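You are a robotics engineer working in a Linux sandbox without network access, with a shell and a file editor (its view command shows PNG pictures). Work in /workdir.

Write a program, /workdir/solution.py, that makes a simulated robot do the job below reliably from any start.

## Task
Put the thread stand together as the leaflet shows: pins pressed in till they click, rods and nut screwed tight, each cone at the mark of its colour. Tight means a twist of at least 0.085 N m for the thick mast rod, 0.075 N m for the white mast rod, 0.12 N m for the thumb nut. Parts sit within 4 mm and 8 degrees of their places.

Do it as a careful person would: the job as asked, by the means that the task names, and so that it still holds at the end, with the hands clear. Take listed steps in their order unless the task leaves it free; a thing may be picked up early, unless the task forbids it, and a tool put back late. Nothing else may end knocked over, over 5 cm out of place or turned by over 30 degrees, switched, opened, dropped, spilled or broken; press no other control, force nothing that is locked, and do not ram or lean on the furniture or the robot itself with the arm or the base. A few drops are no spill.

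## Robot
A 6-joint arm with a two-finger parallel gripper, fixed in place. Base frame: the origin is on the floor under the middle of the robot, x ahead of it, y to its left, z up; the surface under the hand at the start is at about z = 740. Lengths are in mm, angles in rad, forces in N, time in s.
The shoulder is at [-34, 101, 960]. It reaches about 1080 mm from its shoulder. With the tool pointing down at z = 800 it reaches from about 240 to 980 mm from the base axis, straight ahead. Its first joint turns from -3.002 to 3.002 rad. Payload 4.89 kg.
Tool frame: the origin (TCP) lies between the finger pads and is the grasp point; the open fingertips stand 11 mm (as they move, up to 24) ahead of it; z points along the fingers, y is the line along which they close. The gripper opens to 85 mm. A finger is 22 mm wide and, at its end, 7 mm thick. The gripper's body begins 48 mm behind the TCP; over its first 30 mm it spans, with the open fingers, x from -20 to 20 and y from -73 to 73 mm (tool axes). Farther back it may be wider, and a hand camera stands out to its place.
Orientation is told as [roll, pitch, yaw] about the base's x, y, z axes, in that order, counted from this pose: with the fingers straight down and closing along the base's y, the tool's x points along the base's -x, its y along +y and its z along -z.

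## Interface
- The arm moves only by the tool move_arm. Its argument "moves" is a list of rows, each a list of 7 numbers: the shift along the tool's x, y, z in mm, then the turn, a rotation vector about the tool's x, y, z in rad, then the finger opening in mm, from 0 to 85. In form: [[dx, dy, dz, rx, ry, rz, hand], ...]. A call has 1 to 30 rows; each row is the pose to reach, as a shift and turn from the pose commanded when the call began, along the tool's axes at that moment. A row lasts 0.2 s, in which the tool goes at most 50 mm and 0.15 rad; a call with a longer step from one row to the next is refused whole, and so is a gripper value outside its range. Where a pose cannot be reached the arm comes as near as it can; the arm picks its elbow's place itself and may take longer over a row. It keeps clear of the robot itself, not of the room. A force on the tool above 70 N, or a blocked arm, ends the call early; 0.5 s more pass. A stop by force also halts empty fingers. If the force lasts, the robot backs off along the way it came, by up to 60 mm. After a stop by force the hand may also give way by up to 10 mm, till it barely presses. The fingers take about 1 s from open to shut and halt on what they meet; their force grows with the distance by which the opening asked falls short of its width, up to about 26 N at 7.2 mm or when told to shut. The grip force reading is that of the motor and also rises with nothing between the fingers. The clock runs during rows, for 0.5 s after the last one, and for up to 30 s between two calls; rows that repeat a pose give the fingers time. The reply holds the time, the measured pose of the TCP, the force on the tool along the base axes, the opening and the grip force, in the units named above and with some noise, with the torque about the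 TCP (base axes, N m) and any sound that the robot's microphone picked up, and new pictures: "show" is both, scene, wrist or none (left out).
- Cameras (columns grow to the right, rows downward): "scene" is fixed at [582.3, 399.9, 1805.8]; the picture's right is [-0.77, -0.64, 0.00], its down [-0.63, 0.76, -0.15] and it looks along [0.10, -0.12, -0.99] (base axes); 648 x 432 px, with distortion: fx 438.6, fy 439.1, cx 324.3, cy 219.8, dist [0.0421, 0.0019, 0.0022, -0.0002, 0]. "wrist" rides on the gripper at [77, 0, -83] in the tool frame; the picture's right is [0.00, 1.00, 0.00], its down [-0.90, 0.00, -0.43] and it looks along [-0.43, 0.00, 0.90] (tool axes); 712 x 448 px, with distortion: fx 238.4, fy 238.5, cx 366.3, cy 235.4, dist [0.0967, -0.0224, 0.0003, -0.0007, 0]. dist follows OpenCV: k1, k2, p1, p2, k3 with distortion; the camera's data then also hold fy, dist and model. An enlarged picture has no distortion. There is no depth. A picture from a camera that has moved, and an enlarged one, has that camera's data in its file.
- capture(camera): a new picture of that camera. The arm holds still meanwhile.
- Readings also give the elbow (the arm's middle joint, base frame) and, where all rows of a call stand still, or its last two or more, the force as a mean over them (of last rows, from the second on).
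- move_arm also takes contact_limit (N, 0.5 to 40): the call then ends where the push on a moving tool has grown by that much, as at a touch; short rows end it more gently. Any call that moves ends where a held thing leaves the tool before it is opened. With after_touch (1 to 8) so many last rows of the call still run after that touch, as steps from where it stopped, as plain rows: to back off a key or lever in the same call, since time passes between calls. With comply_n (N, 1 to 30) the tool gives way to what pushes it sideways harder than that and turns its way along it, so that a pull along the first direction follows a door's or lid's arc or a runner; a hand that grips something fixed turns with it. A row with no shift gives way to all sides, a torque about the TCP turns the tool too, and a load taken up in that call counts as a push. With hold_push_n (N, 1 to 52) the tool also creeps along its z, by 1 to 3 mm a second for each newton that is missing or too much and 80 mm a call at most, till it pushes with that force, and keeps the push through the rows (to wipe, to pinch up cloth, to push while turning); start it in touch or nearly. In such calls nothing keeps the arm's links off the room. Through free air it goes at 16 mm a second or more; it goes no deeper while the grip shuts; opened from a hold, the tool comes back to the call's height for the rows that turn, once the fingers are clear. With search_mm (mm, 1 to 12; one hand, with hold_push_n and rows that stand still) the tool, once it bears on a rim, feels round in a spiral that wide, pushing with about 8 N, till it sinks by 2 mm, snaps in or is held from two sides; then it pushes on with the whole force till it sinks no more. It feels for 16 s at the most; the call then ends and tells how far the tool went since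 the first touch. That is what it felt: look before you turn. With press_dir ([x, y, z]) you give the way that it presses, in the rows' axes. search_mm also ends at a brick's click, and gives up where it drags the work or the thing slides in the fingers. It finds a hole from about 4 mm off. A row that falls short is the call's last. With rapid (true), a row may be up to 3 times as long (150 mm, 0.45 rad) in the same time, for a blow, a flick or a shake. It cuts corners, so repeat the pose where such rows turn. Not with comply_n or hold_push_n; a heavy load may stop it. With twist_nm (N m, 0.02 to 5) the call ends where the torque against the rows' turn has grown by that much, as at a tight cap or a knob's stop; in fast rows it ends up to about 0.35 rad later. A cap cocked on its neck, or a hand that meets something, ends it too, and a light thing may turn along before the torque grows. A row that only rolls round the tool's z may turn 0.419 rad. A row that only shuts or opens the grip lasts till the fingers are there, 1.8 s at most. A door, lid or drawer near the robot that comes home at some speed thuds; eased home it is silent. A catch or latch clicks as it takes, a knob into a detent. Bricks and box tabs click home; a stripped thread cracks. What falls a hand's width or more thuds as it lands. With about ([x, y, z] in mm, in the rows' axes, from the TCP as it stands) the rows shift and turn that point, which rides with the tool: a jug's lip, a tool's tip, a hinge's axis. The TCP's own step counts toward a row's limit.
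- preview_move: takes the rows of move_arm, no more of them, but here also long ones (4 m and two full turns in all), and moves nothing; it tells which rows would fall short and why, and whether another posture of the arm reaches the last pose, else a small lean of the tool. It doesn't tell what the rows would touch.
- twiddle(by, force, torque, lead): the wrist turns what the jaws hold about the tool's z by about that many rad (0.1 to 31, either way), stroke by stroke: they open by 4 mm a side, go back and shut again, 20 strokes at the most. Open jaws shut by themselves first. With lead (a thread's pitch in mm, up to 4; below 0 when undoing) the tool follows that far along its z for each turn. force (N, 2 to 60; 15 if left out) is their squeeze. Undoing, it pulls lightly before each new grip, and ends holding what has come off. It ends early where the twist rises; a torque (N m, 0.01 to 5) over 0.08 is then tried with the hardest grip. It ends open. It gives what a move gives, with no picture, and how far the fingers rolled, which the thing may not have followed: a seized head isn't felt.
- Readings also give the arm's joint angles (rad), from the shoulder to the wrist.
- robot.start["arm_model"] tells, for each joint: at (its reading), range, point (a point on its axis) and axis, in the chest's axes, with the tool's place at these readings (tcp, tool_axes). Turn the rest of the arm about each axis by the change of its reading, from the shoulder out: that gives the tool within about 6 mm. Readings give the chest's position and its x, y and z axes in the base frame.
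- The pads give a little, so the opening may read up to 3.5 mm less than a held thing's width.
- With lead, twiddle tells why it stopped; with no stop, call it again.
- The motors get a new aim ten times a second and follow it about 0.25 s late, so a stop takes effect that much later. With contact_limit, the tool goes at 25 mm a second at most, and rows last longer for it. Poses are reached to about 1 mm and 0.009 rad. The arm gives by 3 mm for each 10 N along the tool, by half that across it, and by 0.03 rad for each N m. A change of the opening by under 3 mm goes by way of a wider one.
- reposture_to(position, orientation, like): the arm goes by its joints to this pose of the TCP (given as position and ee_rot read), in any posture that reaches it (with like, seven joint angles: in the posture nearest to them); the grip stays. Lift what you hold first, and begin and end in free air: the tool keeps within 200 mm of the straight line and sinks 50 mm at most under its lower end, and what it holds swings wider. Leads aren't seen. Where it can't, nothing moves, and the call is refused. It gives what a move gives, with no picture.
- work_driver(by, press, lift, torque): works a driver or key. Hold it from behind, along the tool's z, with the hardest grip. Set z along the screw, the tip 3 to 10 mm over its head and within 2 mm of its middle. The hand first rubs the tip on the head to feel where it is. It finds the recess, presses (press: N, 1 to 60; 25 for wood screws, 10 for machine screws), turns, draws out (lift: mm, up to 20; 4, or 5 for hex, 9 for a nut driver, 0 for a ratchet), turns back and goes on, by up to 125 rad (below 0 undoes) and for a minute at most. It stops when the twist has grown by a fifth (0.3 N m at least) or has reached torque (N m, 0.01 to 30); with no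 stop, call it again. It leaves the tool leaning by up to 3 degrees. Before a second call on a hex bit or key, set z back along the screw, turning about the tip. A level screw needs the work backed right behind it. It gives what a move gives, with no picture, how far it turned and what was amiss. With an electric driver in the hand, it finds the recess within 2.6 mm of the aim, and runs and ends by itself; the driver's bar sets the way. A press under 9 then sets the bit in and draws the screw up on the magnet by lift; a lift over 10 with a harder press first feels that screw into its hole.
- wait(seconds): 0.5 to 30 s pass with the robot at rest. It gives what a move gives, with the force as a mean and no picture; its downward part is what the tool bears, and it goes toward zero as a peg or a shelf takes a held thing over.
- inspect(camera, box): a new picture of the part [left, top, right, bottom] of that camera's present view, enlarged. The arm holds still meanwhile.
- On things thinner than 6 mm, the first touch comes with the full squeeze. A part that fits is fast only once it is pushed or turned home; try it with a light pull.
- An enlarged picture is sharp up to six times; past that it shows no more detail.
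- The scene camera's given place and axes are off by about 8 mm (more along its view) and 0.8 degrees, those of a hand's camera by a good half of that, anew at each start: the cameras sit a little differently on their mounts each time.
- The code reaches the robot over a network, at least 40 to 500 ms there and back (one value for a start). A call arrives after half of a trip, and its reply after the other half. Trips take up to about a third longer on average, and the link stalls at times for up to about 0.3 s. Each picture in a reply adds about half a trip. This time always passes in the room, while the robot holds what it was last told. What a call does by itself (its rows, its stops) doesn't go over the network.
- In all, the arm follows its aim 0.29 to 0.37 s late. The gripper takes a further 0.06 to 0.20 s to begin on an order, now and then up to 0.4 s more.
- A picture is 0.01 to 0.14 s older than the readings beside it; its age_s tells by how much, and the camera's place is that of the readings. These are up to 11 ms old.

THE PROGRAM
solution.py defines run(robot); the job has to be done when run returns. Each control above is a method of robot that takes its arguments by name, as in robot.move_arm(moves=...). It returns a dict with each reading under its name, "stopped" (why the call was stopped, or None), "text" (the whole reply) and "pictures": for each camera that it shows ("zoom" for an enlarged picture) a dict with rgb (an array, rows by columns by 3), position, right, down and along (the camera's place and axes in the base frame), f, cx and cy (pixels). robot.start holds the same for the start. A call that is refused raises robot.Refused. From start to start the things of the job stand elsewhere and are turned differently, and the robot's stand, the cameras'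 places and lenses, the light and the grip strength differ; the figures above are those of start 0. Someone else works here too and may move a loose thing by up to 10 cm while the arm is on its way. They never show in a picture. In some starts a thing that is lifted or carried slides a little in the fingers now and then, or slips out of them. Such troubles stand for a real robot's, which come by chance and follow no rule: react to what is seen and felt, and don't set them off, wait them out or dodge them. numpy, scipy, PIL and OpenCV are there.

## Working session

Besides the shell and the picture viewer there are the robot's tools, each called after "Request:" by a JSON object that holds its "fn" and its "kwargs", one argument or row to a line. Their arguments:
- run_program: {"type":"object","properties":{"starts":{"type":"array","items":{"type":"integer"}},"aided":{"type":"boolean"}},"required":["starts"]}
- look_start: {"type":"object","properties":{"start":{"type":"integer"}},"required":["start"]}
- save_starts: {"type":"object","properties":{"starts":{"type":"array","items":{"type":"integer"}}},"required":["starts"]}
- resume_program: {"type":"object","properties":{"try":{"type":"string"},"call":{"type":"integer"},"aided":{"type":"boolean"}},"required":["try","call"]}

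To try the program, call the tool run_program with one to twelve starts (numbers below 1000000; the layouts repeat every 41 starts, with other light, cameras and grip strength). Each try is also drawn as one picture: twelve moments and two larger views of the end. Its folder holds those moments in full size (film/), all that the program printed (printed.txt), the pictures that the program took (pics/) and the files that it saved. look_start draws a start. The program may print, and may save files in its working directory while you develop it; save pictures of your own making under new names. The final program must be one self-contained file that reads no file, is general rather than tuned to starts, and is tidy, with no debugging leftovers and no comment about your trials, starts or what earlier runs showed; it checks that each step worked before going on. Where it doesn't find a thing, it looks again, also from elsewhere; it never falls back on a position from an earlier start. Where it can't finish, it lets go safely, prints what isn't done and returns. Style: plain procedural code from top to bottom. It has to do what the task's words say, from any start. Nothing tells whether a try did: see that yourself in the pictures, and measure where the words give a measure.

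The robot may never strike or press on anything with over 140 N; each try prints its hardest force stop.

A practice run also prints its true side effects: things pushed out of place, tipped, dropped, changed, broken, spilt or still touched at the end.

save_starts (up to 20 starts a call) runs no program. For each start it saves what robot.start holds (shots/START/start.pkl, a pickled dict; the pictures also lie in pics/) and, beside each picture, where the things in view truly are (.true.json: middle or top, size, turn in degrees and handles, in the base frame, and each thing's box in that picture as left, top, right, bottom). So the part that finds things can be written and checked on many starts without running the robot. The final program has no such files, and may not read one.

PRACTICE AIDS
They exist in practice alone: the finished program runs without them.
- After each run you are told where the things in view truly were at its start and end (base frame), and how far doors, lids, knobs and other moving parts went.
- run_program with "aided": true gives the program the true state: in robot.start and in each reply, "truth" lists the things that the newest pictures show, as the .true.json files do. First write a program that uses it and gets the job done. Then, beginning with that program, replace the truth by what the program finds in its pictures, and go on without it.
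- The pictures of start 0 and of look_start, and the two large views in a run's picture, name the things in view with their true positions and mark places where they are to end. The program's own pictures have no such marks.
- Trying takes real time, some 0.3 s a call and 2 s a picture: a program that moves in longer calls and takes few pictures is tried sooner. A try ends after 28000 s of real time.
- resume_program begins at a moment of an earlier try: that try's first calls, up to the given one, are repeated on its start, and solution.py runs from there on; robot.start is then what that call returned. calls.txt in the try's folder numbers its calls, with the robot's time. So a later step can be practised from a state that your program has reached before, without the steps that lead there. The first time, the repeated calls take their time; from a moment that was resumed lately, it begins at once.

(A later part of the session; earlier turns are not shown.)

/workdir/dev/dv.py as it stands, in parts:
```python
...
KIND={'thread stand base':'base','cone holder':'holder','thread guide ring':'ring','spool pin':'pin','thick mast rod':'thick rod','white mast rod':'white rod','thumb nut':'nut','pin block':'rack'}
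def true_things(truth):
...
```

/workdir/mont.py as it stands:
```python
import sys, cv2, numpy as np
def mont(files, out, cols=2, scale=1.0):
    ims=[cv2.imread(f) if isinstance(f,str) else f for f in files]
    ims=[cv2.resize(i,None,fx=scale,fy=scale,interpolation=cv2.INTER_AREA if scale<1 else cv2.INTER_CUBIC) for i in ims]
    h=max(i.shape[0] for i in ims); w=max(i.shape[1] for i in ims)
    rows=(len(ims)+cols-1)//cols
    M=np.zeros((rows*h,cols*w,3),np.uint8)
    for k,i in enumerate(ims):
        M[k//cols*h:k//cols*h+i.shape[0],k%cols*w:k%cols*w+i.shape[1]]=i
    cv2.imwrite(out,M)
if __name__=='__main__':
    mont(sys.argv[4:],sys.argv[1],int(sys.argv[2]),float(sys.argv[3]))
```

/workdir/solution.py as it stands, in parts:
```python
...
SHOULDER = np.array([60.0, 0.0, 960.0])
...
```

```bash
cd /workdir && cat src/40_calibrate.py src/45_find.py; cat dev/dv.py dev/collect2.py
```

```text
def solve_mount(views, base):
    """The hand camera's error on its mount and the base's true place, from views of the base's marks.
    Returns the mount, and how far the marks then miss, in mm; the base is moved."""
    values = np.array([0, 0, 0, 0, 0, 0, *base.foot, bearing(base.axes[:, 0])])
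    for reach in (25.0, 5.0):
        sightings = []
        for raw in views:
            view = make_view(raw.given, values[:6], {"f": raw.native_focal}, raw.hand)
            view.edges = raw.edges
            seen = make_thing("base", values[6:9], turned(values[9]))
            for size in (reach, 5.0):
                fit_things(view, [seen], level_freedoms(size, 0.05) + [[0, 0, 12, 0, 0, 0]])
            for mark in BASE_MARKS:
                middle = seen.foot + seen.axes @ mark[:3]
                outline = visible_part(in_base_frame(seen, circle_outline(mark, 1.0)), view, [])
                motion, quality = fit_outline(view, outline, middle, level_freedoms(3.0))
                if quality > 0.6 and len(outline) > 4 * mark[3]:
                    sightings.append((raw.given, mark[:3], project(view, middle + motion[:3])))
        if len(sightings) < 15:
            return values[:6], np.inf

        def misses(trial):
            rows = [trial[:6] / [60, 60, 60, 0.1, 0.1, 0.1]]
            for picture, mark, pixel in sightings:
                view, point = make_view(picture, trial[:6]), trial[6:9] + turned(trial[9]) @ mark
                rows.append((project(view, point) - pixel) / view.focal * np.linalg.norm(point - view.centre))
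            return np.concatenate(rows)
        solution = least_squares(misses, values, loss="soft_l1", f_scale=0.15, x_scale="jac")
        values = solution.x
    base.foot, base.axes = values[6:9], turned(values[9])
    return values[:6], float(np.percentile(np.abs(solution.fun[6:]), 80))


# ---------------------------------------------------------------- finding things

# Log colours against the wood's: red over green, blue over green, and the tolerance.
TINTS = {"red": (0.92, 0.2, 0.36), "green": (-0.71, -0.2, 0.3), "blue": (-0.49, 0.85, 0.27), "wood": (0, 0, 0.1),
         "white": (-0.13, 0.2, 0.075), "steel": (-0.13, 0.32, 0.16), "black": (-0.1, 0.3, 0.22)}
SURE_MATCH = 0.5


def likeness(view, points, tint):
    """From 0 to 1, how much the picture shows this tint at the points."""
    if view.tones is None:
        view.tones = log_colours(cv2.GaussianBlur(view.rgb, (0, 0), 0.9))
    pixels = project(view, points)
    tones = sample(view.tones, pixels) - view.wood
    alike = np.clip(1.5 - np.linalg.norm(tones[..., :2] - TINTS[tint][:2], axis=-1) / TINTS[tint][2], 0, 1)
    light = tones[..., 2]
    shade = {"black": -0.55 - light, "white": light + 0.45, "steel": light + 1.05}.get(tint, light + 2.2)
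    return (alike * np.clip(shade / 0.3, 0, 1) * in_picture(view, pixels)).astype(np.float32)


def best_spots(grid, scores, apart, count):
    peaks = np.flatnonzero((scores == ndimage.maximum_filter(scores, apart)) & (scores > 0.03))
    return grid.reshape(-1, 3)[peaks[np.argsort(-scores.ravel()[peaks])[:count]]]


def ring_kernel(bands, cell):
    """A kernel that adds up the means over rings [inner radius, outer radius, weight]."""
    radii = np.linalg.norm(level_grid((0, 0, 0), max(band[1] for band in bands), cell), axis=-1)
    masks = [(radii >= inner) & (radii <= outer) for inner, outer, _ in bands]
    return sum(band[2] * mask / mask.sum() for band, mask in zip(bands, masks)).astype(np.float32)


def find_base(view, middle, half, table):
    """The base, found as a white disc with its three colours in their places, or None."""
    grid = level_grid([*middle[:2], table + BASE_HEIGHT], half, 3.0)
    scores = cv2.filter2D(likeness(view, grid, "white"), -1, ring_kernel([(0, 88, 1), (98, 116, -1)], 3.0))
    yaws = np.radians(np.arange(0, 360, 2.0))
    found = []
    for spot in best_spots(grid, scores, 25, 4):
        base = make_thing("base", spot - BASE_HEIGHT * UP)
        rim = visible_part(in_base_frame(base, circle_outline(base.shape.rims[0], 3.0)), view, [])
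        base.foot += fit_outline(view, rim, base.foot, level_freedoms(25) + [[0, 0, 12, 0, 0, 0]])[0][:3]
        marks = 0
        for colour, third in zip(COLOURS, THIRDS):
            ways = np.stack([heading(yaw + third) for yaw in yaws])
            points = point_on(base, BASE_HEIGHT) + ways[:, None] * np.array([42, 62, 82, 84, 86])[:, None]
            marks = marks + likeness(view, points, colour).mean(axis=1) / 3
        marks = ndimage.gaussian_filter1d(marks, 1.0, mode="wrap")
        base.axes = turned(yaws[np.argmax(marks)])
        quality = fit_things(view, [base], level_freedoms(5, 0.05) + [[0, 0, 12, 0, 0, 0]])
        found.append((marks.max() + quality, base))
    score, base = max(found, key=lambda pair: pair[0], default=(0, None))
    return base if score > 0.75 else None


def spoke_yaw(view, middle):
    yaws = np.radians(np.arange(0, 120, 2.0))
    ways = np.stack([heading(yaw + third) for yaw in yaws for third in THIRDS])
    points = middle + 6 * UP + ways[:, None] * np.linspace(18, 40, 12)[:, None]
    return yaws[np.argmax(likeness(view, points, "steel").reshape(len(yaws), -1).mean(axis=1))]


def find_standing(view, kind, colour, middle, half, floor):
    """Things of a kind that may stand at this height within a square, each with its match, best first."""
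    shape = SHAPES[kind]
    radius = shape.slices[:, 2].max()
    tint, height, bands = {
        "cone": (colour, 45, [(0, 22, 1), (48, 60, -0.5)]),
        "holder": ("black", 18, [(0, 13, 1), (24, 32, -0.7)]),
        "nut": ("black", 11, [(0, 11, 1), (19, 27, -0.7)]),
        "ring": ("steel", 7, [(0, 11, 0.4), (44, 48, 1), (20, 38, -0.7), (58, 64, -0.7)]),
    }.get(kind, ("steel", shape.slices[0, 1], [(0, radius, 1), (radius + 5, radius + 12, -0.7)]))
    grid = level_grid([*middle[:2], floor + height], half, 2.0)
    scores = cv2.filter2D(likeness(view, grid, tint), -1, ring_kernel(bands, 2.0))
    found = []
    for spot in best_spots(grid, scores, 15, 14 if tint == "black" else 5):
        thing = make_thing(kind, spot - height * UP, colour=colour)
        if kind == "ring":
            thing.axes = turned(spoke_yaw(view, thing.foot))
        for reach in (radius * 0.6 + 3, 3.0):
            quality = fit_things(view, [thing], level_freedoms(reach, 0.1 if kind == "ring" else 0))
        found.append((quality, thing))
    return sorted(found, key=lambda pair: -pair[0])


def rack_parts(rack):
    return [make_thing(kind, rack.foot + rack.axes @ [offset, 0, RACK_FLOOR]) for offset, kind in RACK_HOLES]


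def find_rack(view, middle, half, table, allowed):
    """The pin block, found by the row of steel tops that stand in it, or None."""
    cell, tops = 2.0, {}
    for kind in ("pin", "thick rod", "white rod"):
        _, height, radius, _ = SHAPES[kind].slices[0]
        grid = level_grid([*middle[:2], table + RACK_FLOOR + height], half, cell)
        kernel = ring_kernel([(0, radius - 1, 1), (radius + 4, radius + 12, -1)], cell)
        tops[kind] = cv2.dilate(np.clip(cv2.filter2D(likeness(view, grid, "steel"), -1, kernel), 0, 0.5), np.ones((3, 3)))
    yaws = np.radians(np.arange(0, 360, 2.0))
    best, best_yaw = np.zeros(grid.shape[:2], np.float32), np.zeros(grid.shape[:2])
    for yaw in yaws:
        row = np.array([np.roll(tops[kind], np.round(-offset / cell * heading(yaw)[1::-1]).astype(int), (0, 1))
                        for offset, kind in RACK_HOLES])
        scores = row.mean(axis=0) + row.min(axis=0)
        best_yaw[scores > best] = yaw
        best = np.maximum(best, scores)
    found = []
    for spot in best_spots(grid, best, 15, 12):
        row, column = np.round((spot - grid[0, 0])[1::-1] / cell).astype(int)
        rack = make_thing("rack", [*spot[:2], table], turned(best_yaw[row, column]))
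        if allowed(rack.foot):
            found.append((fit_things(view, [rack, *rack_parts(rack)], level_freedoms(5, 0.03)), rack))
    quality, rack = max(found, key=lambda pair: pair[0], default=(0, None))
    return rack if quality > 0.35 else None


def polygon_sides(grid, mask, shortest):
    """The long sides of a mask's convex hull: start, end and outward normal."""
    hull = cv2.approxPolyDP(cv2.convexHull(cv2.findNonZero(mask.astype(np.uint8))), 2.5, True)[:, 0]
    corners = grid[hull[:, 1], hull[:, 0]]
    for start, end in zip(corners, np.roll(corners, -1, axis=0)):
        if np.linalg.norm(end - start) > shortest:
            normal = heading(bearing(end - start) + np.pi / 2)
            yield start, end, normal * np.sign(normal @ (start - corners.mean(axis=0)))


def map_room(job, view):
    """Note the table's top, its bare spots, and the walls and leaflets as sets of planes."""
    grid = level_grid([*job.base.foot[:2], job.table], 750, 4.0)
    wood = ndimage.binary_opening(likeness(view, grid, "wood") > 0.5, iterations=2)
    patches = ndimage.label(wood)[0]
    wood = patches == np.argmax(np.bincount(patches[wood]))
    inland = ndimage.distance_transform_edt(ndimage.binary_closing(wood, iterations=1)) * 4.0
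    job.bare_spots = grid[::4, ::4][inland[::4, ::4] > 45]
    job.barriers, job.table_sides = [], []
    for start, end, normal in polygon_sides(grid, wood, 60):
        beyond = np.linspace(start, end, 20) + 45 * normal
        seen = in_picture(view, project(view, beyond), 6)
        if seen.mean() > 0.5 and likeness(view, beyond[seen], "white").mean() < 0.3:
            job.table_sides.append([*normal, -normal @ start])
            if np.linalg.norm(end - start) > 250 and normal @ (start - SHOULDER) > 350:
                job.barriers.append(np.array([[*-normal, normal @ start + WALL_GAP]]))
    paper = (likeness(view, grid, "white") > 0.5) & (np.linalg.norm(grid - job.base.foot, axis=-1) > 110)
    sheets, count = ndimage.label(ndimage.binary_opening(ndimage.binary_fill_holes(
        ndimage.binary_closing(paper, iterations=2)), iterations=3))
    for sheet in (sheets == label for label in range(1, count + 1)):
        sides = [(np.linalg.norm(end - start) * normal @ heading(bearing(job.base.foot - (start + end) / 2)),
                  start, end, normal) for start, end, normal in polygon_sides(grid, sheet, 60)
                 if likeness(view, np.linspace(start, end, 20) + 20 * normal, "wood").mean() > 0.5]
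        if sheet.sum() > 400 and sides:
            _, start, end, normal = max(sides, key=lambda side: side[0])
            along, face = heading(bearing(end - start)), 0.81 * normal + 0.59 * UP
            job.barriers.append(np.array([[*face, -face @ start - 4], [*along, -along @ end], [*-along, along @ start],
                                          [*normal, -normal @ start], [*UP, -job.table - LEAFLET_HEIGHT]]))


def barrier_gaps(barriers, points):
    """How far the points are from the nearest wall or leaflet, at the least."""
    return np.min([np.full(points.shape[:-1], 1e3)] + [(points @ planes[:, :3].T + planes[:, 3]).max(axis=-1)
                                                       for planes in barriers], axis=0)


def on_table(job, point):
    return (all(np.dot(side[:3], point) + side[3] < 5 for side in job.table_sides)
            and barrier_gaps(job.barriers, np.array([*point[:2], job.table + 1])) > 5)


def overlaps(thing, others):
    return any(gaps_to(other, point_on(thing, thing.shape.height / 2), other.shape.bulk) < 3 for other in others)


def survey(job, view):
    """The rack and the parts that a picture of the whole table shows."""
    middle, half = job.base.foot, 620
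    rack = find_rack(view, middle, half, job.table,
                     lambda foot: on_table(job, foot) and np.linalg.norm(foot - middle) > 105)
    things = [rack, *rack_parts(rack)] if rack else []
    wanted = [("cone", colour) for colour in COLOURS] + [("ring", None), ("nut", None)] + [("holder", None)] * 3
    found = [pair for look in dict.fromkeys(wanted) for pair in find_standing(view, *look, middle, half, job.table)]
    for quality, thing in sorted(found, key=lambda pair: -pair[0]):
        if (quality > 0.35 and (thing.kind, thing.colour) in wanted and on_table(job, thing.foot)
                and not overlaps(thing, [job.base, *things])):
            wanted.remove((thing.kind, thing.colour))
            thing.quality = quality
            things.append(thing)
    return things


"""dev helper: exec the source pieces"""
import glob, pickle, json, sys, os, time
sys.path.insert(0,'/workdir')
for f in sorted(glob.glob('/workdir/src/*.py')):
    exec(compile(open(f).read(), f, 'exec'))
np.set_printoptions(precision=2, suppress=True, linewidth=170)
from mont import mont
def load_pic(path):
    c=json.load(open(path[:-4]+'.json'))
    for k in ('position','right','down','along'): c[k]=np.array(c[k],float)
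    c['rgb']=cv2.imread(path)[...,::-1].copy(); return c
def draw(view, things, others=(), scale=1, colour=(0,255,255), im=None, box=None):
    if im is None: im=cv2.resize(np.clip((view.rgb[...,::-1]/255.)**0.75*290,0,255).astype(np.uint8),None,fx=scale,fy=scale,interpolation=cv2.INTER_CUBIC)
    for t in things:
        o=visible_part(outline_of(t,view),view,[*things,*others])
        for u,v in (project(view,o[:,:3])+0.5)*scale-0.5: cv2.circle(im,(int(round(u)),int(round(v))),0 if scale==1 else 1,colour,-1)
    return im
def crop(im,view,thing,scale=1,size=(420,420)):
    c=(project(view,point_on(thing,thing.shape.height/2))+0.5)*scale
    return cv2.getRectSubPix(im,size,(float(c[0]),float(c[1])))
KIND={'thread stand base':'base','cone holder':'holder','thread guide ring':'ring','spool pin':'pin','thick mast rod':'thick rod','white mast rod':'white rod','thumb nut':'nut','pin block':'rack'}
def true_things(truth):
    out=[]
    for t in truth:
        k=KIND.get(t['name'],'cone' if t['name'].endswith('thread cone') else None)
        if k is None: continue
        yaw=np.radians(t['yaw']+{'base':210,'rack':90}.get(k,0))
        out.append(make_thing(k,[*t['centre'][:2],t['foot_top_z'][0]],turned(yaw),t['name'].split()[0] if k=='cone' else None))
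    return out

import pickle
def parking_pose(job):
    view = make_view(job.robot.start["pictures"]["scene"], job.scene_mount)
    middle = unproject(view, view.middle, 740)[0]
    spots = level_grid(middle, 450, 45).reshape(-1, 3)
    weights = np.exp(-np.sum((spots - middle) ** 2, axis=1) / 300.0 ** 2)
    sight = (spots - view.centre) / np.linalg.norm(spots - view.centre, axis=1)[:, None]
    choices = []
    for angle in bearing(middle - SHOULDER) + np.arange(-1.8, 1.81, 0.2):
        point = SHOULDER + 430 * heading(angle) + 80 * UP
        pose = hand_pose(point, natural_yaw(point))
        balls = arm_balls(pose, hand_balls(85))
        if balls is not None:
            gaps = np.linalg.norm(np.cross(sight[:, None], balls[:, :3] - view.centre), axis=2) - balls[:, 3]
            choices.append((weights[gaps.min(axis=1) < 15].sum() + 0.1 * abs(pose[3] - job.pose[3]), angle, pose))
    best=min(choices, key=lambda c: c[0])
    print('middle',middle,'park',best[:2], [round(c[0],1) for c in choices])
    return best[1], middle

def run(robot):
    job = SimpleNamespace(robot=robot, sounds="", opening=85.0, mount=np.zeros(6), scene_mount=np.zeros(6))
    note_reply(job, robot.start); adopt_measured_pose(job); job.trust=12
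    job.hand_picture, job.hand_picture_tcp, job.hand_picture_axes = robot.start["pictures"]["wrist"], job.tcp, job.axes
    data={'start':robot.start}
    az,middle=parking_pose(job); a0=bearing(job.tcp-SHOULDER)
    pts=[hand_pose(SHOULDER+430*heading(a)+[0,0,80], 0) for a in np.linspace(a0,az,6)]
    for p in pts: p[3]=natural_yaw(p)
    s=move(job,*pts)
    if s: print(s, job.reply['text'])
    data['parkpose']=job.pose.copy()
    r=robot.capture(camera='scene'); data['scene']=r
    T=r['truth']
    B=np.array([t for t in T if 'base' in t['name']][0]['centre']); B[2]=756
    ring=np.array([middle+560*heading(a) for a in np.linspace(0,6.28,24)])
    data['mosaic']=take_scene_mosaic(job,ring).given
    disc=np.array([B+95*heading(a) for a in np.linspace(0,6.28,24)])
    data['cal']=[]
    y0=natural_yaw(B)
    pts=[hand_pose(SHOULDER+450*heading(a)+[0,0,80], 0) for a in np.linspace(az,bearing(B-SHOULDER),4)]
    for p in pts: p[3]=natural_yaw(p)
    move(job,*pts)
    for dx,dy,z,dyaw,tilt in [(0,0,930,0,0),(20,0,880,-1.9,0),(-70,-30,880,0,0.35),(0,40,880,1.9,0),(70,0,890,0,-0.35)]:
        p=np.array([*(B+dx*heading(y0+dyaw)+dy*heading(y0+dyaw+np.pi/2))[:2],z,y0+dyaw,tilt])
        s=move(job,p)
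        if s: print('cal',s)
        data['cal'].append((take_hand_picture(job,disc).given, job.reply))
    data['parts']=[]
    seen=set()
    for t in T:
        n=t['name']
        if not any(k in n for k in ('cone','rod','pin','nut','ring')) or 'block' in n or (n in seen and 'holder' not in n): continue
        seen.add(n)
        c=np.array(t['centre'],float); q=c.copy(); d=B-c; d[2]=0
        if 'cone' in n: q+=d/np.linalg.norm(d)*45
        r=np.hypot(*(q-SHOULDER)[:2])
        if r>885: q=SHOULDER+(q-SHOULDER)*885/r
        q[2]=880
        job.opening=60
        s=move(job,hand_pose(q,natural_yaw(q)))
        if s: print(n,s)
        h=t['size'][2]/2
        pts=np.array([c+[x,y,z] for x in (-1,1) for y in (-1,1) for z in (-1,1)])*1.0
        pts=c+(pts-c)*[t['size'][0]/2+8,t['size'][0]/2+8,h]
        full=robot.capture(camera='wrist')
        data['parts'].append((n,full,take_hand_picture(job,pts).given,job.reply))
    pickle.dump(data,open('data.pkl','wb'))
```

```bash
cd /workdir && cat dev/t_sur.py dev/t_parts.py dev/e6.py dev/lib0.py; ls runs; cat shots/0/pics/000_scene.true.json | head -c 5000
```

```text
exec(open('/workdir/dev/dv.py').read())
ds=pickle.load(open('tmp/ds.pkl','rb')); M=pickle.load(open('tmp/mounts.pkl','rb'))
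ims=[]
for s,d in sorted(ds.items()):
    t0=time.time(); T=true_things(d['truth']); b=make_thing('base',M[s][6:9],turned(M[s][9]))
    v=make_view(d['mosaic'],np.zeros(6),d['scene']); v.wood=wood_colour(v.rgb)
    bb=find_base(v,unproject(v,v.middle,740)[0],560,740)
    v.centre=v.centre+b.foot-bb.foot
    job=SimpleNamespace(base=b,table=b.foot[2]); t1=time.time()
    map_room(job,v); things=survey(job,v)
    errs=[]
    for t in things:
        c=[np.linalg.norm((o.foot-t.foot)[:2]) for o in T if o.name==t.name]
        errs.append(f"{t.name[:3]}:{min(c) if c else -1:.0f}"+(f"/{t.quality:.2f}" if hasattr(t,'quality') else ''))
    print(s,'yaw',round(np.degrees(wrap(bearing(bb.axes[:,0])-M[s][9])),1),len(things),' '.join(errs),[len(x) for x in job.barriers],round(t1-t0,1),round(time.time()-t1,1))
    g=level_grid(b.foot,600,2.5); im=sample(v.rgb,project(v,g))[...,::-1].copy(); im=np.clip(im*1.4,0,255).astype(np.uint8)
    gp=barrier_gaps(job.barriers,g+5*UP); im[np.abs(gp)<2]=(0,0,255)
    P=lambda p:tuple(int(x) for x in (p[:2]-g[0,0,:2])/2.5)
    for p in job.bare_spots: cv2.circle(im,P(p),0,(0,255,0),-1)
    for side in job.table_sides: im[np.abs(g@side[:3]+side[3])<1.3]=(255,255,0)
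    for t in things: cv2.circle(im,P(t.foot),4,(0,255,255),1)
    ims.append(im[::-1])
mont(ims,'tmp/a.png',4)
exec(open('/workdir/dev/t_prof.py').read().split("if __name__")[0])
pairs={}; ims={}
for s,d in sorted(ds.items()):
    if not d['parts']: continue
    T=true_things(d['truth'])
    for full,z in d['parts']:
        v=make_view(z,M[s][:6],full)
        c=np.array(z['rgb'].shape[1::-1])/2
        cand=[(np.linalg.norm(project(v,point_on(t,t.shape.height/2))-c),i) for i,t in enumerate(T) if t.kind not in('base','rack')]
        e,i=min(cand)
        if e>40: continue
        # hand pose from camera pose
        A=np.stack([z['right'],z['down'],z['along']],1)@np.array([[0,1,0],[-.905,0,-.425],[-.425,0,.905]]); v.hand=(z['position']-A@[77,0,-83],A,60)
        t=T[i]; f0=t.foot.copy()
        q=fit_things(v,[t],level_freedoms(6,0.1 if t.kind=='ring' else 0),[o for o in T if o is not t])
        pairs.setdefault(t.kind,[]).append((v,t,q,t.foot-f0,s,T))
for k,P in pairs.items():
    print(k,len(P),'q',np.round(np.percentile([p[2] for p in P],[0,50,100]),2),'err',np.round(np.percentile([np.linalg.norm(p[3]) for p in P],[50,90,100]),1))
    if len(sys.argv)>1:
        S=SHAPES[k]; rs=np.arange(1,(52 if k=='ring' else S.slices[:,2:].max()+2),0.2); hs=np.arange(-2,S.height+3,0.5)
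        print('   ',peaks(votes([p[:2] for p in P][:14],rs,hs),rs,hs,9))
        if k in ('holder','cone','nut','pin'):
            hh=np.arange(2,S.height,max(3,S.height//12)); acc=np.zeros((len(hh),len(rs)))
            for v,t,*_ in P:
                for i,h in enumerate(hh):
                    eye=v.centre-t.foot; D=np.hypot(*eye[:2])
                    sl=[x for x in S.slices if x[0]<=h<=x[1]][0]; k_=(sl[3]-sl[2])/(sl[1]-sl[0])
                    for side in (-1,1):
                        lev=np.clip((rs+k_*(eye[2]-h))/D,-1,1); a=bearing(eye)+side*np.arccos(lev)
                        o=np.column_stack([t.foot[0]+rs*np.cos(a),t.foot[1]+rs*np.sin(a),t.foot[2]+h+0*a,-np.sin(a),np.cos(a),0*a])
                        e=edge_strength(edge_map(v,0.9),*outline_in_picture(v,o)); acc[i]+=e/(e+6)
            print('    side',[(int(h),round(float(rs[np.argmax(a*(abs(rs-np.interp(h,S.slices[:,:2].ravel(),S.slices[:,2:].ravel()))<3))]),1)) for h,a in zip(hh,acc)])
out=[]
for k,P in pairs.items():
    for v,t,q,e,s,T in (P[0],P[-1]):
        out.append(crop(draw(v,[t],[o for o in T if o is not t]),v,t,1,(330,400)))
mont(out,'tmp/a.png',5)
def where(name):
    snap(cam='scene'); return [t for t in S['log'][-1][1]['truth'] if name in t['name']][0]
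def screw(tq):
    for i in range(5):
        r=call('twiddle',by=25,force=25,torque=tq,lead=1.0); show('twiddle'); snap(); tr('rod'); tr('base'); tr('ring'); tr('nut')
        if r['stopped']: break
    sync(); S['grip']=S['r']['gripper_width']+6
def run(robot):
    init(robot)
    B=np.array([721.3,265.9]); w=(817,89)
    goto([*S['p'][:2],960]); goto([*w,960],down(-0.157),40); goto([*w,860]); fine([*w,806],step=20); grip(0); show('grip')
    goto([*w,960],step=30); snap(); tr('white')
    goto([*B,960],down(0.3)); fine([*B,918])
    goto([*B,895],step=2,contact_limit=3); show('touch')
    screw(0.1)
    goto([*B,1000]); goto([500,-100,1000],down(0.))
    t=where('ring'); print(t); c=np.array(t['centre'][:2])
    goto([*c,860],down(0.),45); snap(); tr('ring')
    t=[t for t in S['log'][-1][1]['truth'] if 'ring' in t['name']][0]; c=np.array(t['centre'][:2])
    spoke=np.radians(t['yaw']+120+90-90)
    yaw=(spoke+np.pi/3)%(2*np.pi/3)-np.pi/3
    u=np.array([np.cos(yaw),np.sin(yaw)])
    goto([*(c+6*u),800],down(yaw),32); fine([*(c+6*u),780]); snap(); zoom([*c,750],70)
    goto([*(c+6*u),764],step=2,contact_limit=3); show('down'); zoom([*c,750],70)
    off=S['R'].T@(np.array([*c,740])-S['p']); print('off',off)
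    grip(0); show('grip'); zoom([*c,750],70); tr('ring')
    goto(S['cp']+[0,0,230],step=25); zoom(S['p']+[0,0,-20],100); tr('ring')
    R=down(np.radians(41)); tgt=np.array([*B,943.])-R@off
    goto(tgt+[0,0,25],R); fine(tgt); zoom([*B,940],70); tr('ring')
    goto(tgt-[0,0,35],step=2,contact_limit=3); show('touch'); zoom([*B,920],70); tr('ring')
    grip(34); goto(S['cp']+[0,0,60]); zoom([*B,920],70); tr('ring')
    goto([800,60,1000],down(0.)); goto([850,20,860],down(0.),50); snap()
    t=[t for t in S['log'][-1][1]['truth'] if 'nut' in t['name']][0]; c=np.array(t['centre'][:2]); print(t)
    goto([*c,800],down(0.)); fine([*c,767],step=15); grip(0); show('grip'); snap()
    goto(S['cp']+[0,0,230],step=25); snap(); tr('nut')
    goto([*B,997],down(0.3)); fine([*B,970]); zoom([*B,940],70)
    goto([*B,940],step=2,contact_limit=3); show('touch'); zoom([*B,940],70); tr('nut')
    screw(0.14)
    for tq in (0.17,0.2,0.25,0.3,0.4): print(tq); screw(tq)
    goto(S['cp']+[0,0,50]); snap()
import numpy as np, cv2, pickle
from scipy.spatial.transform import Rotation as Rot
np.set_printoptions(precision=2, suppress=True, linewidth=160)
R0=np.diag([-1.,1,-1])
S={}
def rot_of(rpy): return Rot.from_euler('xyz',rpy).as_matrix()@R0
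def down(yaw,tilt=0.): return Rot.from_euler('ZY',[yaw,-tilt]).as_matrix()@R0
def note(r,tag=''):
    S['r']=r
    if 'position' in r:
        S['p']=np.array(r['position'],float); S['R']=rot_of(r['ee_rot'])
    return r
def show(tag,r=None):
    r=r or S['r']
    std=('time_s','position','ee_rot','wrist_force','ft_torque','gripper_width','grasp_force','joint angles','elbow','chest','joints allow')
    extra=[l[:90] for l in r['text'].split('\n') if not l.startswith(std+('stopped',))]
    print(f"[{S['n']}] {tag}: t={r['time_s']} p={r['position']} e={r['ee_rot']} F={r['wrist_force']} T={r['ft_torque']} w={r['gripper_width']} g={r['grasp_force']} stop={str(r['stopped'])[:60]} {extra}",flush=True)
def call(name,**kw):
    S['n']+=1
    return note(getattr(S['robot'],name)(**kw))
def init(robot):
    S['robot']=robot; S['grip']=85.; S['n']=0; note(robot.start); S['log']=[]; sync()
def sync():
    S['cp']=S['p'].copy(); S['cR']=S['R'].copy()
def goto(p,R=None,grip=None,step=45.,turn=0.14,hold=0,**kw):
    p=np.array(p,float); R=S['cR'] if R is None else R
    if grip is not None: S['grip']=grip
    for _ in range(5):
        d=S['cR'].T@(p-S['cp']); w=Rot.from_matrix(S['cR'].T@R).as_rotvec()
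        n=int(max(1,np.ceil(np.linalg.norm(d)/step),np.ceil(np.linalg.norm(w)/turn)))
        rows=[[*map(float,d*k/n),*map(float,w*k/n),S['grip']] for k in range(1,n+1)]
        rows+=[rows[-1]]*hold
        r=call('move_arm',moves=rows[:30],**kw)
        last=np.array(rows[:30][-1]); S['cp']=S['cp']+S['cR']@last[:3]; S['cR']=S['cR']@Rot.from_rotvec(last[3:6]).as_matrix()
        if r['stopped'] or 'hold_push_n' in kw: sync()
        if len(rows)<=30 or r['stopped']: break
    return r
def fine(p,R=None,grip=None,**kw):
    p=np.array(p,float); goto(p,R,grip,hold=1,**kw); e=[]
    for i in range(8):
        d=p-S['p']; e.append(np.round(d,1).tolist())
        if np.hypot(*d[:2])<0.3 and abs(d[2])<0.8: break
        goto(S['cp']+0.7*d)
    print('   fine',e)
def grip(w,n=1):
    S['grip']=w
    return call('move_arm',moves=[[0,0,0,0,0,0,w]]*n)
def keep(r,tag):
    S['log'].append((tag,r)); pickle.dump(S['log'],open('log.pkl','wb')); return r
def snap(tag='',cam='wrist'):
    S['n']+=1
    r=S['robot'].capture(camera=cam); keep(r,tag); return r['pictures'][cam]
def project(c,P):
    d=np.atleast_2d(P)-c['position']; x=d@c['right']/(d@c['along']); y=d@c['down']/(d@c['along'])
    if 'dist' in c:
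        k1,k2,p1,p2,k3=c['dist']; r2=x*x+y*y; g=1+k1*r2+k2*r2*r2+k3*r2**3
        x,y=x*g+2*p1*x*y+p2*(r2+2*x*x), y*g+p1*(r2+2*y*y)+2*p2*x*y
    return np.stack([c['f']*x+c['cx'],c.get('fy',c['f'])*y+c['cy']],-1)
def wristcam():
    c=dict(S['robot'].start['pictures']['wrist']); s=S['robot'].start
    Rs=rot_of(s['ee_rot']); ps=np.array(s['position']); M=S['R']@Rs.T
    c['position']=S['p']+M@(c['position']-ps)
    for k in ('right','down','along'): c[k]=M@c[k]
    return c
def zoom(P,half=60,tag='',cam='wrist'):
    c=wristcam() if cam=='wrist' else S['robot'].start['pictures']['scene']
    u,v=project(c,np.array(P,float))[0]; H,W=c['rgb'].shape[:2]; hh=half*H/W
    u=np.clip(u,half,W-half); v=np.clip(v,hh,H-hh)
    S['n']+=1
    r=S['robot'].inspect(camera=cam,box=[int(u-half),int(v-hh),int(u+half),int(v+hh)]); keep(r,tag); return r['pictures']['zoom']
def truth(name,r=None):
    r=r or S['robot'].start
    return [t for t in r['truth'] if name in t['name']]

def tr(name):
    r=S['log'][-1][1]
    print('   ',[(t['name'],t['centre'],t['yaw'],t['tilt'],t['foot_top_z']) for t in r['truth'] if name in t['name']])
001_start0
003_start0
004_start0
005_start0
006_start0
007_start0
008_start0
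009_start0
010_start0
010_start3
011_start3
012_start3
013_start1
013_start12
013_start13
013_start17
013_start19
013_start2
013_start5
013_start6
013_start7
013_start8
014_start14
014_start6
{"time_s": 0.0, "things": [{"name": "thread stand base", "centre": [722.0, 266.0, 754.0], "size": [184.0, 184.0, 28.0], "yaw": -109.0, "tilt": 0, "foot_top_z": [740.0, 768.0], "box": [277, 170, 352, 244]}, {"name": "cone holder", "centre": [556.0, 348.0, 758.0], "size": [32.0, 32.0, 36.0], "yaw": 118.0, "tilt": 0, "foot_top_z": [740.0, 776.0], "box": [340, 270, 352, 283]}, {"name": "red thread cone", "centre": [768.0, 544.0, 782.0], "size": [50.0, 52.0, 85.0], "yaw": 131.0, "tilt": 0, "foot_top_z": [740.0, 825.0], "box": [209, 273, 236, 295]}, {"name": "cone holder", "centre": [651.0, 464.0, 758.0], "size": [32.0, 32.0, 36.0], "yaw": -66.0, "tilt": 0, "foot_top_z": [740.0, 776.0], "box": [278, 283, 291, 296]}, {"name": "green thread cone", "centre": [897.0, 390.0, 782.0], "size": [50.0, 52.0, 85.0], "yaw": -51.0, "tilt": 0, "foot_top_z": [740.0, 825.0], "box": [212, 187, 238, 212]}, {"name": "cone holder", "centre": [848.0, 444.0, 758.0], "size": [32.0, 32.0, 36.0], "yaw": 137.0, "tilt": 0, "foot_top_z": [740.0, 776.0], "box": [220, 224, 235, 238]}, {"name": "blue thread cone", "centre": [520.0, 544.0, 782.0], "size": [50.0, 52.0, 85.0], "yaw": 170.0, "tilt": 0, "foot_top_z": [740.0, 825.0], "box": [294, 340, 316, 366]}, {"name": "thread guide ring", "centre": [546.0, 33.0, 746.0], "size": [97.0, 97.0, 12.0], "yaw": -34.0, "tilt": 0, "foot_top_z": [740.0, 752.0], "box": [407, 159, 451, 201]}, {"name": "spool pin", "centre": [620.0, 120.0, 780.0], "size": [8.0, 8.0, 70.0], "yaw": -99.0, "tilt": 0, "foot_top_z": [745.0, 815.0], "box": [382, 180, 389, 188]}, {"name": "spool pin", "centre":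 [664.0, 113.0, 780.0], "size": [8.0, 8.0, 70.0], "yaw": -99.0, "tilt": 0, "foot_top_z": [745.0, 815.0], "box": [370, 166, 376, 175]}, {"name": "spool pin", "centre": [708.0, 106.0, 780.0], "size": [8.0, 8.0, 70.0], "yaw": -99.0, "tilt": 0, "foot_top_z": [745.0, 815.0], "box": [357, 151, 363, 162]}, {"name": "thick mast rod", "centre": [763.0, 98.0, 793.0], "size": [19.0, 19.0, 97.0], "yaw": -99.0, "tilt": 0, "foot_top_z": [745.0, 842.0], "box": [340, 130, 349, 147]}, {"name": "white mast rod", "centre": [817.0, 89.0, 793.0], "size": [17.0, 17.0, 96.0], "yaw": -99.0, "tilt": 0, "foot_top_z": [745.0, 841.0], "box": [326, 114, 333, 131]}, {"name": "thumb nut", "centre": [868.0, 25.0, 748.0], "size": [27.0, 27.0, 16.0], "yaw": 148.0, "tilt": 0, "foot_top_z": [740.0, 756.0], "box": [324, 93, 335, 105]}]}
```

View /workdir/start0/pics/000_scene.png

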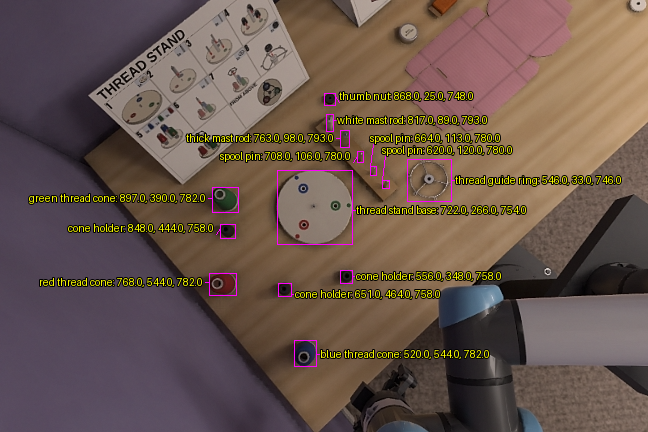

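```bash
cd /workdir && cat mont.py && cat > /tmp/q.py <<'E'
exec(open('/workdir/dev/dv.py').read())
ims=[]
for s in range(20):
    T=json.load(open(f'shots/{s}/pics/000_scene.true.json'))['things']
    th=true_things(T)
    r={}
    for t in th: r.setdefault(t.kind,[]).append(int(np.hypot(*(t.foot-SHOULDER)[:2])))
    print(s,{k:(min(v),max(v)) if len(v)>1 else v[0] for k,v in r.items()},[ (t['name'][:14],int(t['foot_top_z'][1]-740)) for t in T if t['name'] not in KIND and 'cone' not in t['name']])
    ims.append(cv2.resize(cv2.imread(f'shots/{s}/pics/000_scene.png'),None,fx=0.62,fy=0.62,interpolation=cv2.INTER_AREA))
mont(ims,'tmp/a.png',4)
E
python3 /tmp/q.py
```

```text
import sys, cv2, numpy as np
def mont(files, out, cols=2, scale=1.0):
    ims=[cv2.imread(f) if isinstance(f,str) else f for f in files]
    ims=[cv2.resize(i,None,fx=scale,fy=scale,interpolation=cv2.INTER_AREA if scale<1 else cv2.INTER_CUBIC) for i in ims]
    h=max(i.shape[0] for i in ims); w=max(i.shape[1] for i in ims)
    rows=(len(ims)+cols-1)//cols
    M=np.zeros((rows*h,cols*w,3),np.uint8)
    for k,i in enumerate(ims):
        M[k//cols*h:k//cols*h+i.shape[0],k%cols*w:k%cols*w+i.shape[1]]=i
    cv2.imwrite(out,M)
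if __name__=='__main__':
    mont(sys.argv[4:],sys.argv[1],int(sys.argv[2]),float(sys.argv[3]))
0 {'base': 713, 'holder': (605, 904), 'cone': (712, 923), 'ring': 487, 'pin': (572, 656), 'thick rod': 709, 'white rod': 762, 'nut': 808} []Traceback (most recent call last):
  File "/tmp/q.py", line 8, in <module>
    print(s,{k:(min(v),max(v)) if len(v)>1 else v[0] for k,v in r.items()},[ (t['name'][:14],int(t['foot_top_z'][1]-740)) for t in T if t['name'] not in KIND and 'cone' not in t['name']])
                                                                                                 ~^^^^^^^^^^^^^^
KeyError: 'foot_top_z'
```

View /workdir/tmp/a.png

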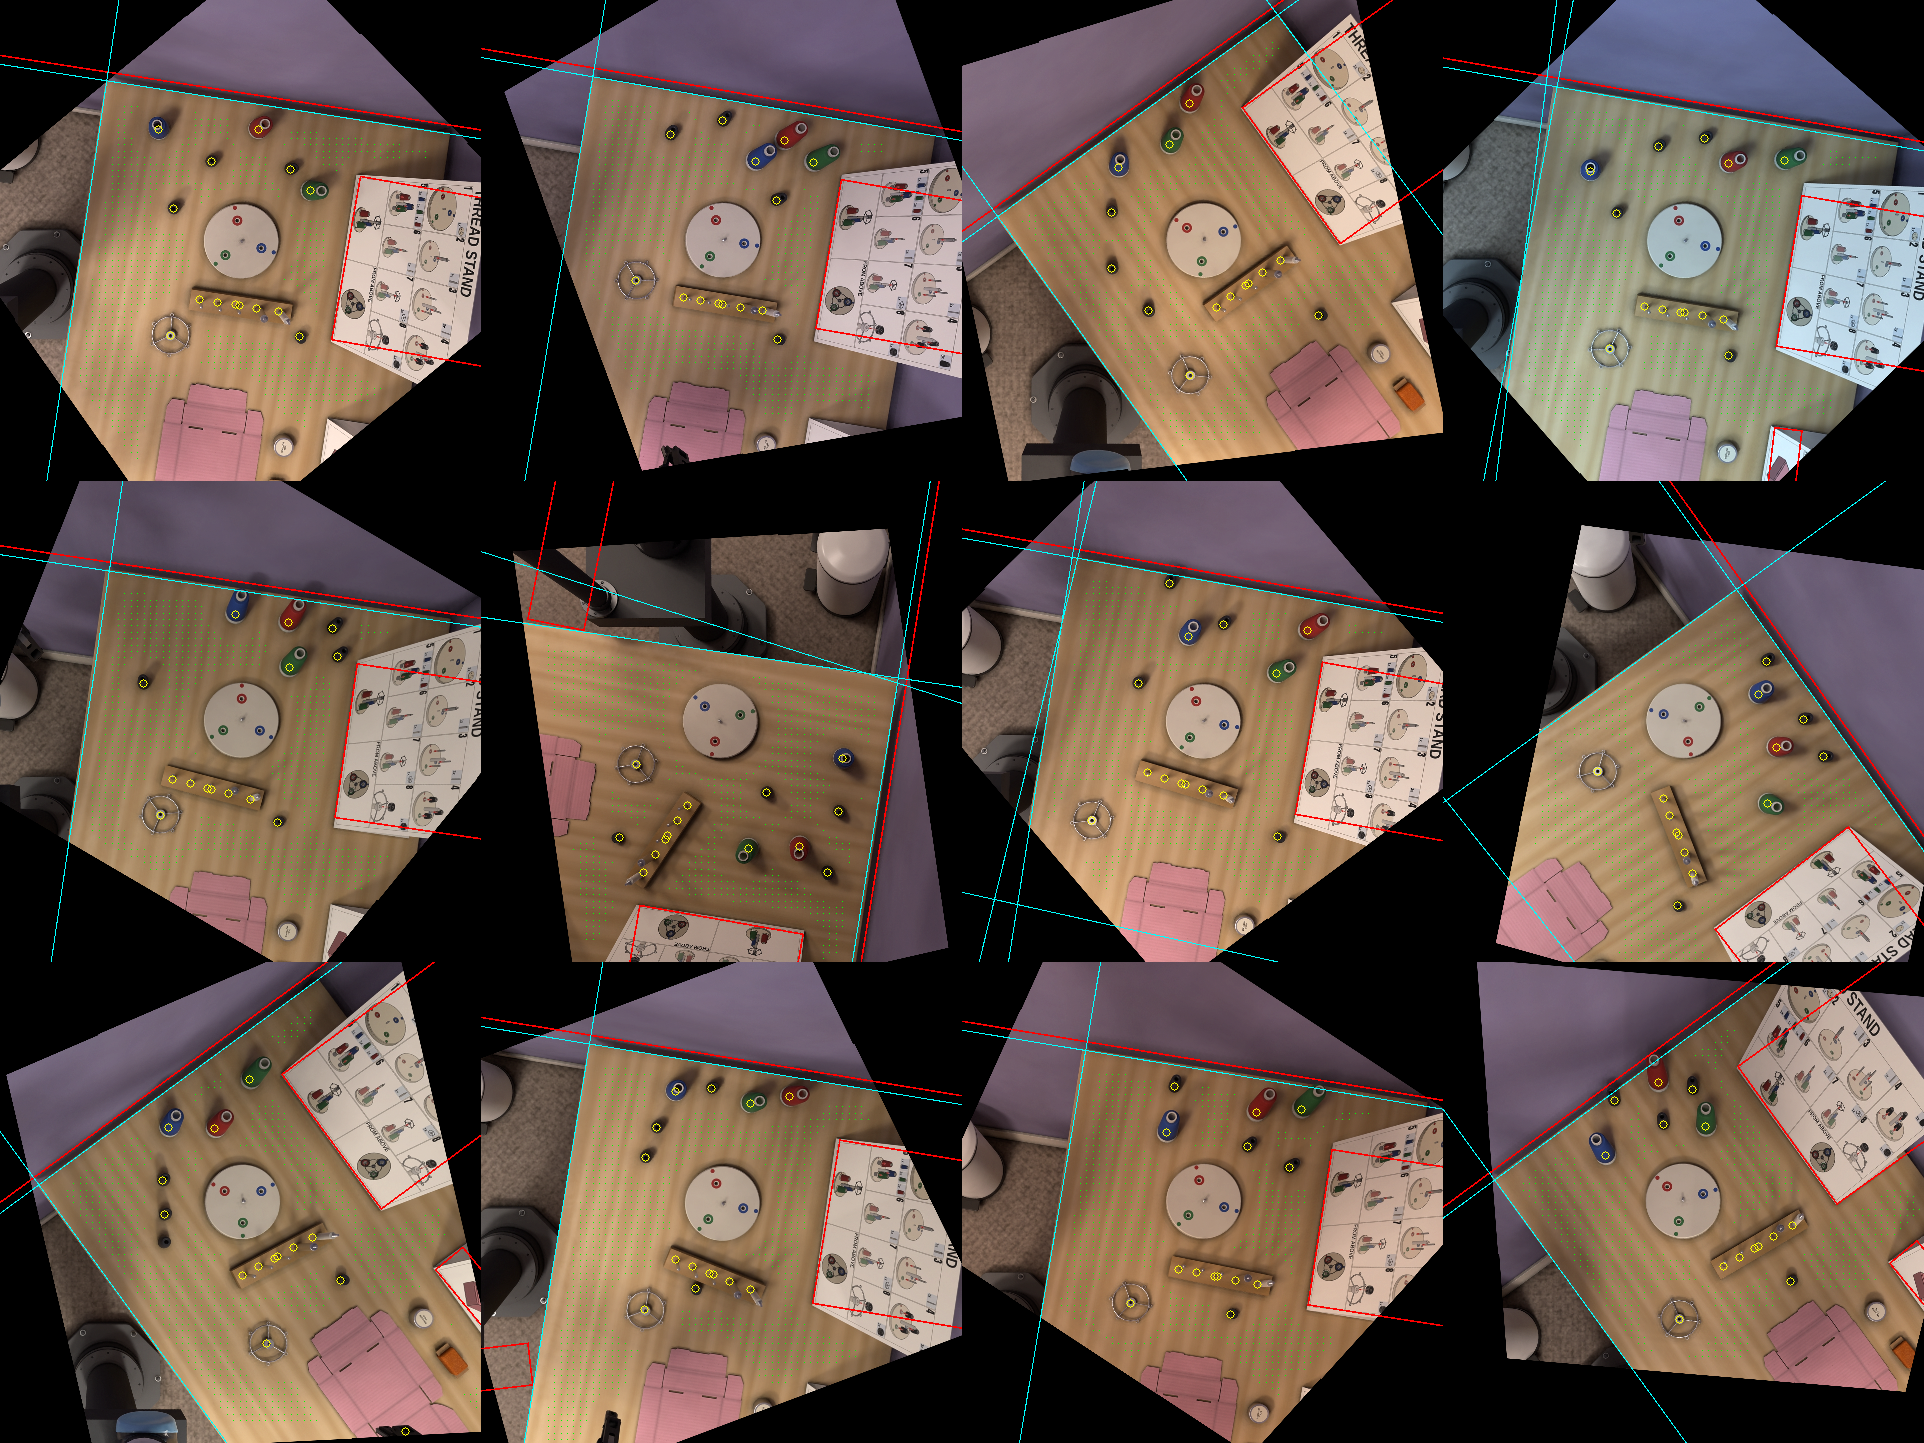

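```bash
cd /workdir && cat > /tmp/q.py <<'E'
exec(open('/workdir/dev/dv.py').read())
for s in range(20):
    T=json.load(open(f'shots/{s}/pics/000_scene.true.json'))['things']
    th=true_things(T)
    r={}
    for t in th: r.setdefault(t.kind,[]).append(int(np.hypot(*(t.foot-SHOULDER)[:2])))
    b=[t for t in th if t.kind=='base']
    print(s,{k[:5]:(min(v),max(v)) if len(v)>1 else v[0] for k,v in r.items()}, 'far',int(max(np.linalg.norm(t.foot-b[0].foot) for t in th)) if b else None)
E
python3 /tmp/q.py
```

```text
0 {'base': 713, 'holde': (605, 904), 'cone': (712, 923), 'ring': 487, 'pin': (572, 656), 'thick': 709, 'white': 762, 'nut': 808} far 343
1 {'base': 686, 'holde': (744, 859), 'cone': (859, 982), 'ring': 451, 'pin': (546, 629), 'thick': 680, 'white': 732, 'nut': 762} far 304
2 {'base': 688, 'holde': (479, 709), 'cone': (821, 1006), 'ring': 380, 'pin': (556, 640), 'thick': 693, 'white': 745, 'nut': 713, 'rack': 650} far 345
3 {'base': 742, 'holde': (645, 930), 'cone': (674, 1060), 'ring': 478, 'thick': 722, 'white': 773, 'nut': 771} far 324
4 {'base': 719, 'holde': (735, 998), 'cone': (661, 899), 'ring': 446, 'pin': (596, 670), 'thick': 717, 'white': 765, 'nut': 609} far 285
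5 {'base': 715, 'holde': (564, 1028), 'cone': (851, 942), 'ring': 457, 'pin': (506, 585), 'thick': 634, 'white': 684, 'nut': 746, 'rack': 594} far 327
6 {'base': 473, 'holde': (678, 919), 'cone': (699, 832), 'ring': 568, 'pin': (666, 740), 'thick': 785, 'white': 833, 'nut': 753, 'rack': 748} far 458
7 {'base': 638, 'holde': (550, 809), 'cone': (723, 976), 'ring': 311, 'pin': (504, 544), 'thick': 593, 'white': 643, 'nut': 777} far 368
8 {'base': 557, 'holde': (717, 913), 'cone': (712, 840), 'ring': 464, 'pin': (625, 707), 'thick': 758, 'white': 810, 'nut': 851} far 458
9 {'base': 757, 'holde': (782, 985), 'cone': (715, 1004), 'ring': 498, 'pin': (594, 646), 'thick': 683, 'white': 721, 'nut': 835} far 352
10 {'base': 729, 'holde': (562, 921), 'cone': (750, 974), 'ring': 426, 'pin': (544, 609), 'thick': 651, 'white': 695, 'nut': 818} far 351
11 {'base': 665, 'holde': (640, 832), 'cone': (630, 928), 'ring': 375, 'pin': (606, 688), 'thick': 739, 'white': 790, 'nut': 613} far 369
12 {'base': 697, 'holde': (554, 708), 'cone': (842, 997), 'ring': 435, 'pin': (535, 612), 'thick': 661, 'white': 710, 'nut': 677, 'rack': 621} far 358
13 {'base': 790, 'holde': (706, 942), 'cone': (875, 1078), 'ring': 517, 'pin': (628, 696), 'thick': 740, 'white': 785, 'nut': 652} far 326
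14 {'base': 631, 'holde': (480, 888), 'cone': (719, 822), 'ring': 429, 'pin': (520, 607), 'thick': 660, 'white': 713, 'nut': 777, 'rack': 616} far 410
15 {'base': 638, 'holde': (559, 867), 'cone': (728, 926), 'ring': 369, 'pin': (475, 563), 'thick': 618, 'white': 672, 'nut': 761} far 336
16 {'base': 641, 'holde': (523, 814), 'cone': (564, 899), 'ring': 458, 'pin': (541, 631), 'thick': 686, 'white': 741, 'nut': 779, 'rack': 641} far 324
17 {'base': 719, 'holde': (850, 952), 'cone': (754, 1053), 'ring': 459, 'pin': (599, 678), 'thick': 728, 'white': 779, 'nut': 703} far 340
18 {'base': 719, 'holde': (662, 947), 'cone': (715, 995), 'ring': 445, 'pin': (566, 638), 'thick': 684, 'white': 732, 'nut': 772, 'rack': 647} far 303
19 {'base': 672, 'holde': (849, 950), 'cone': (755, 949), 'ring': 402, 'pin': (573, 655), 'thick': 706, 'white': 759, 'nut': 655} far 333
```

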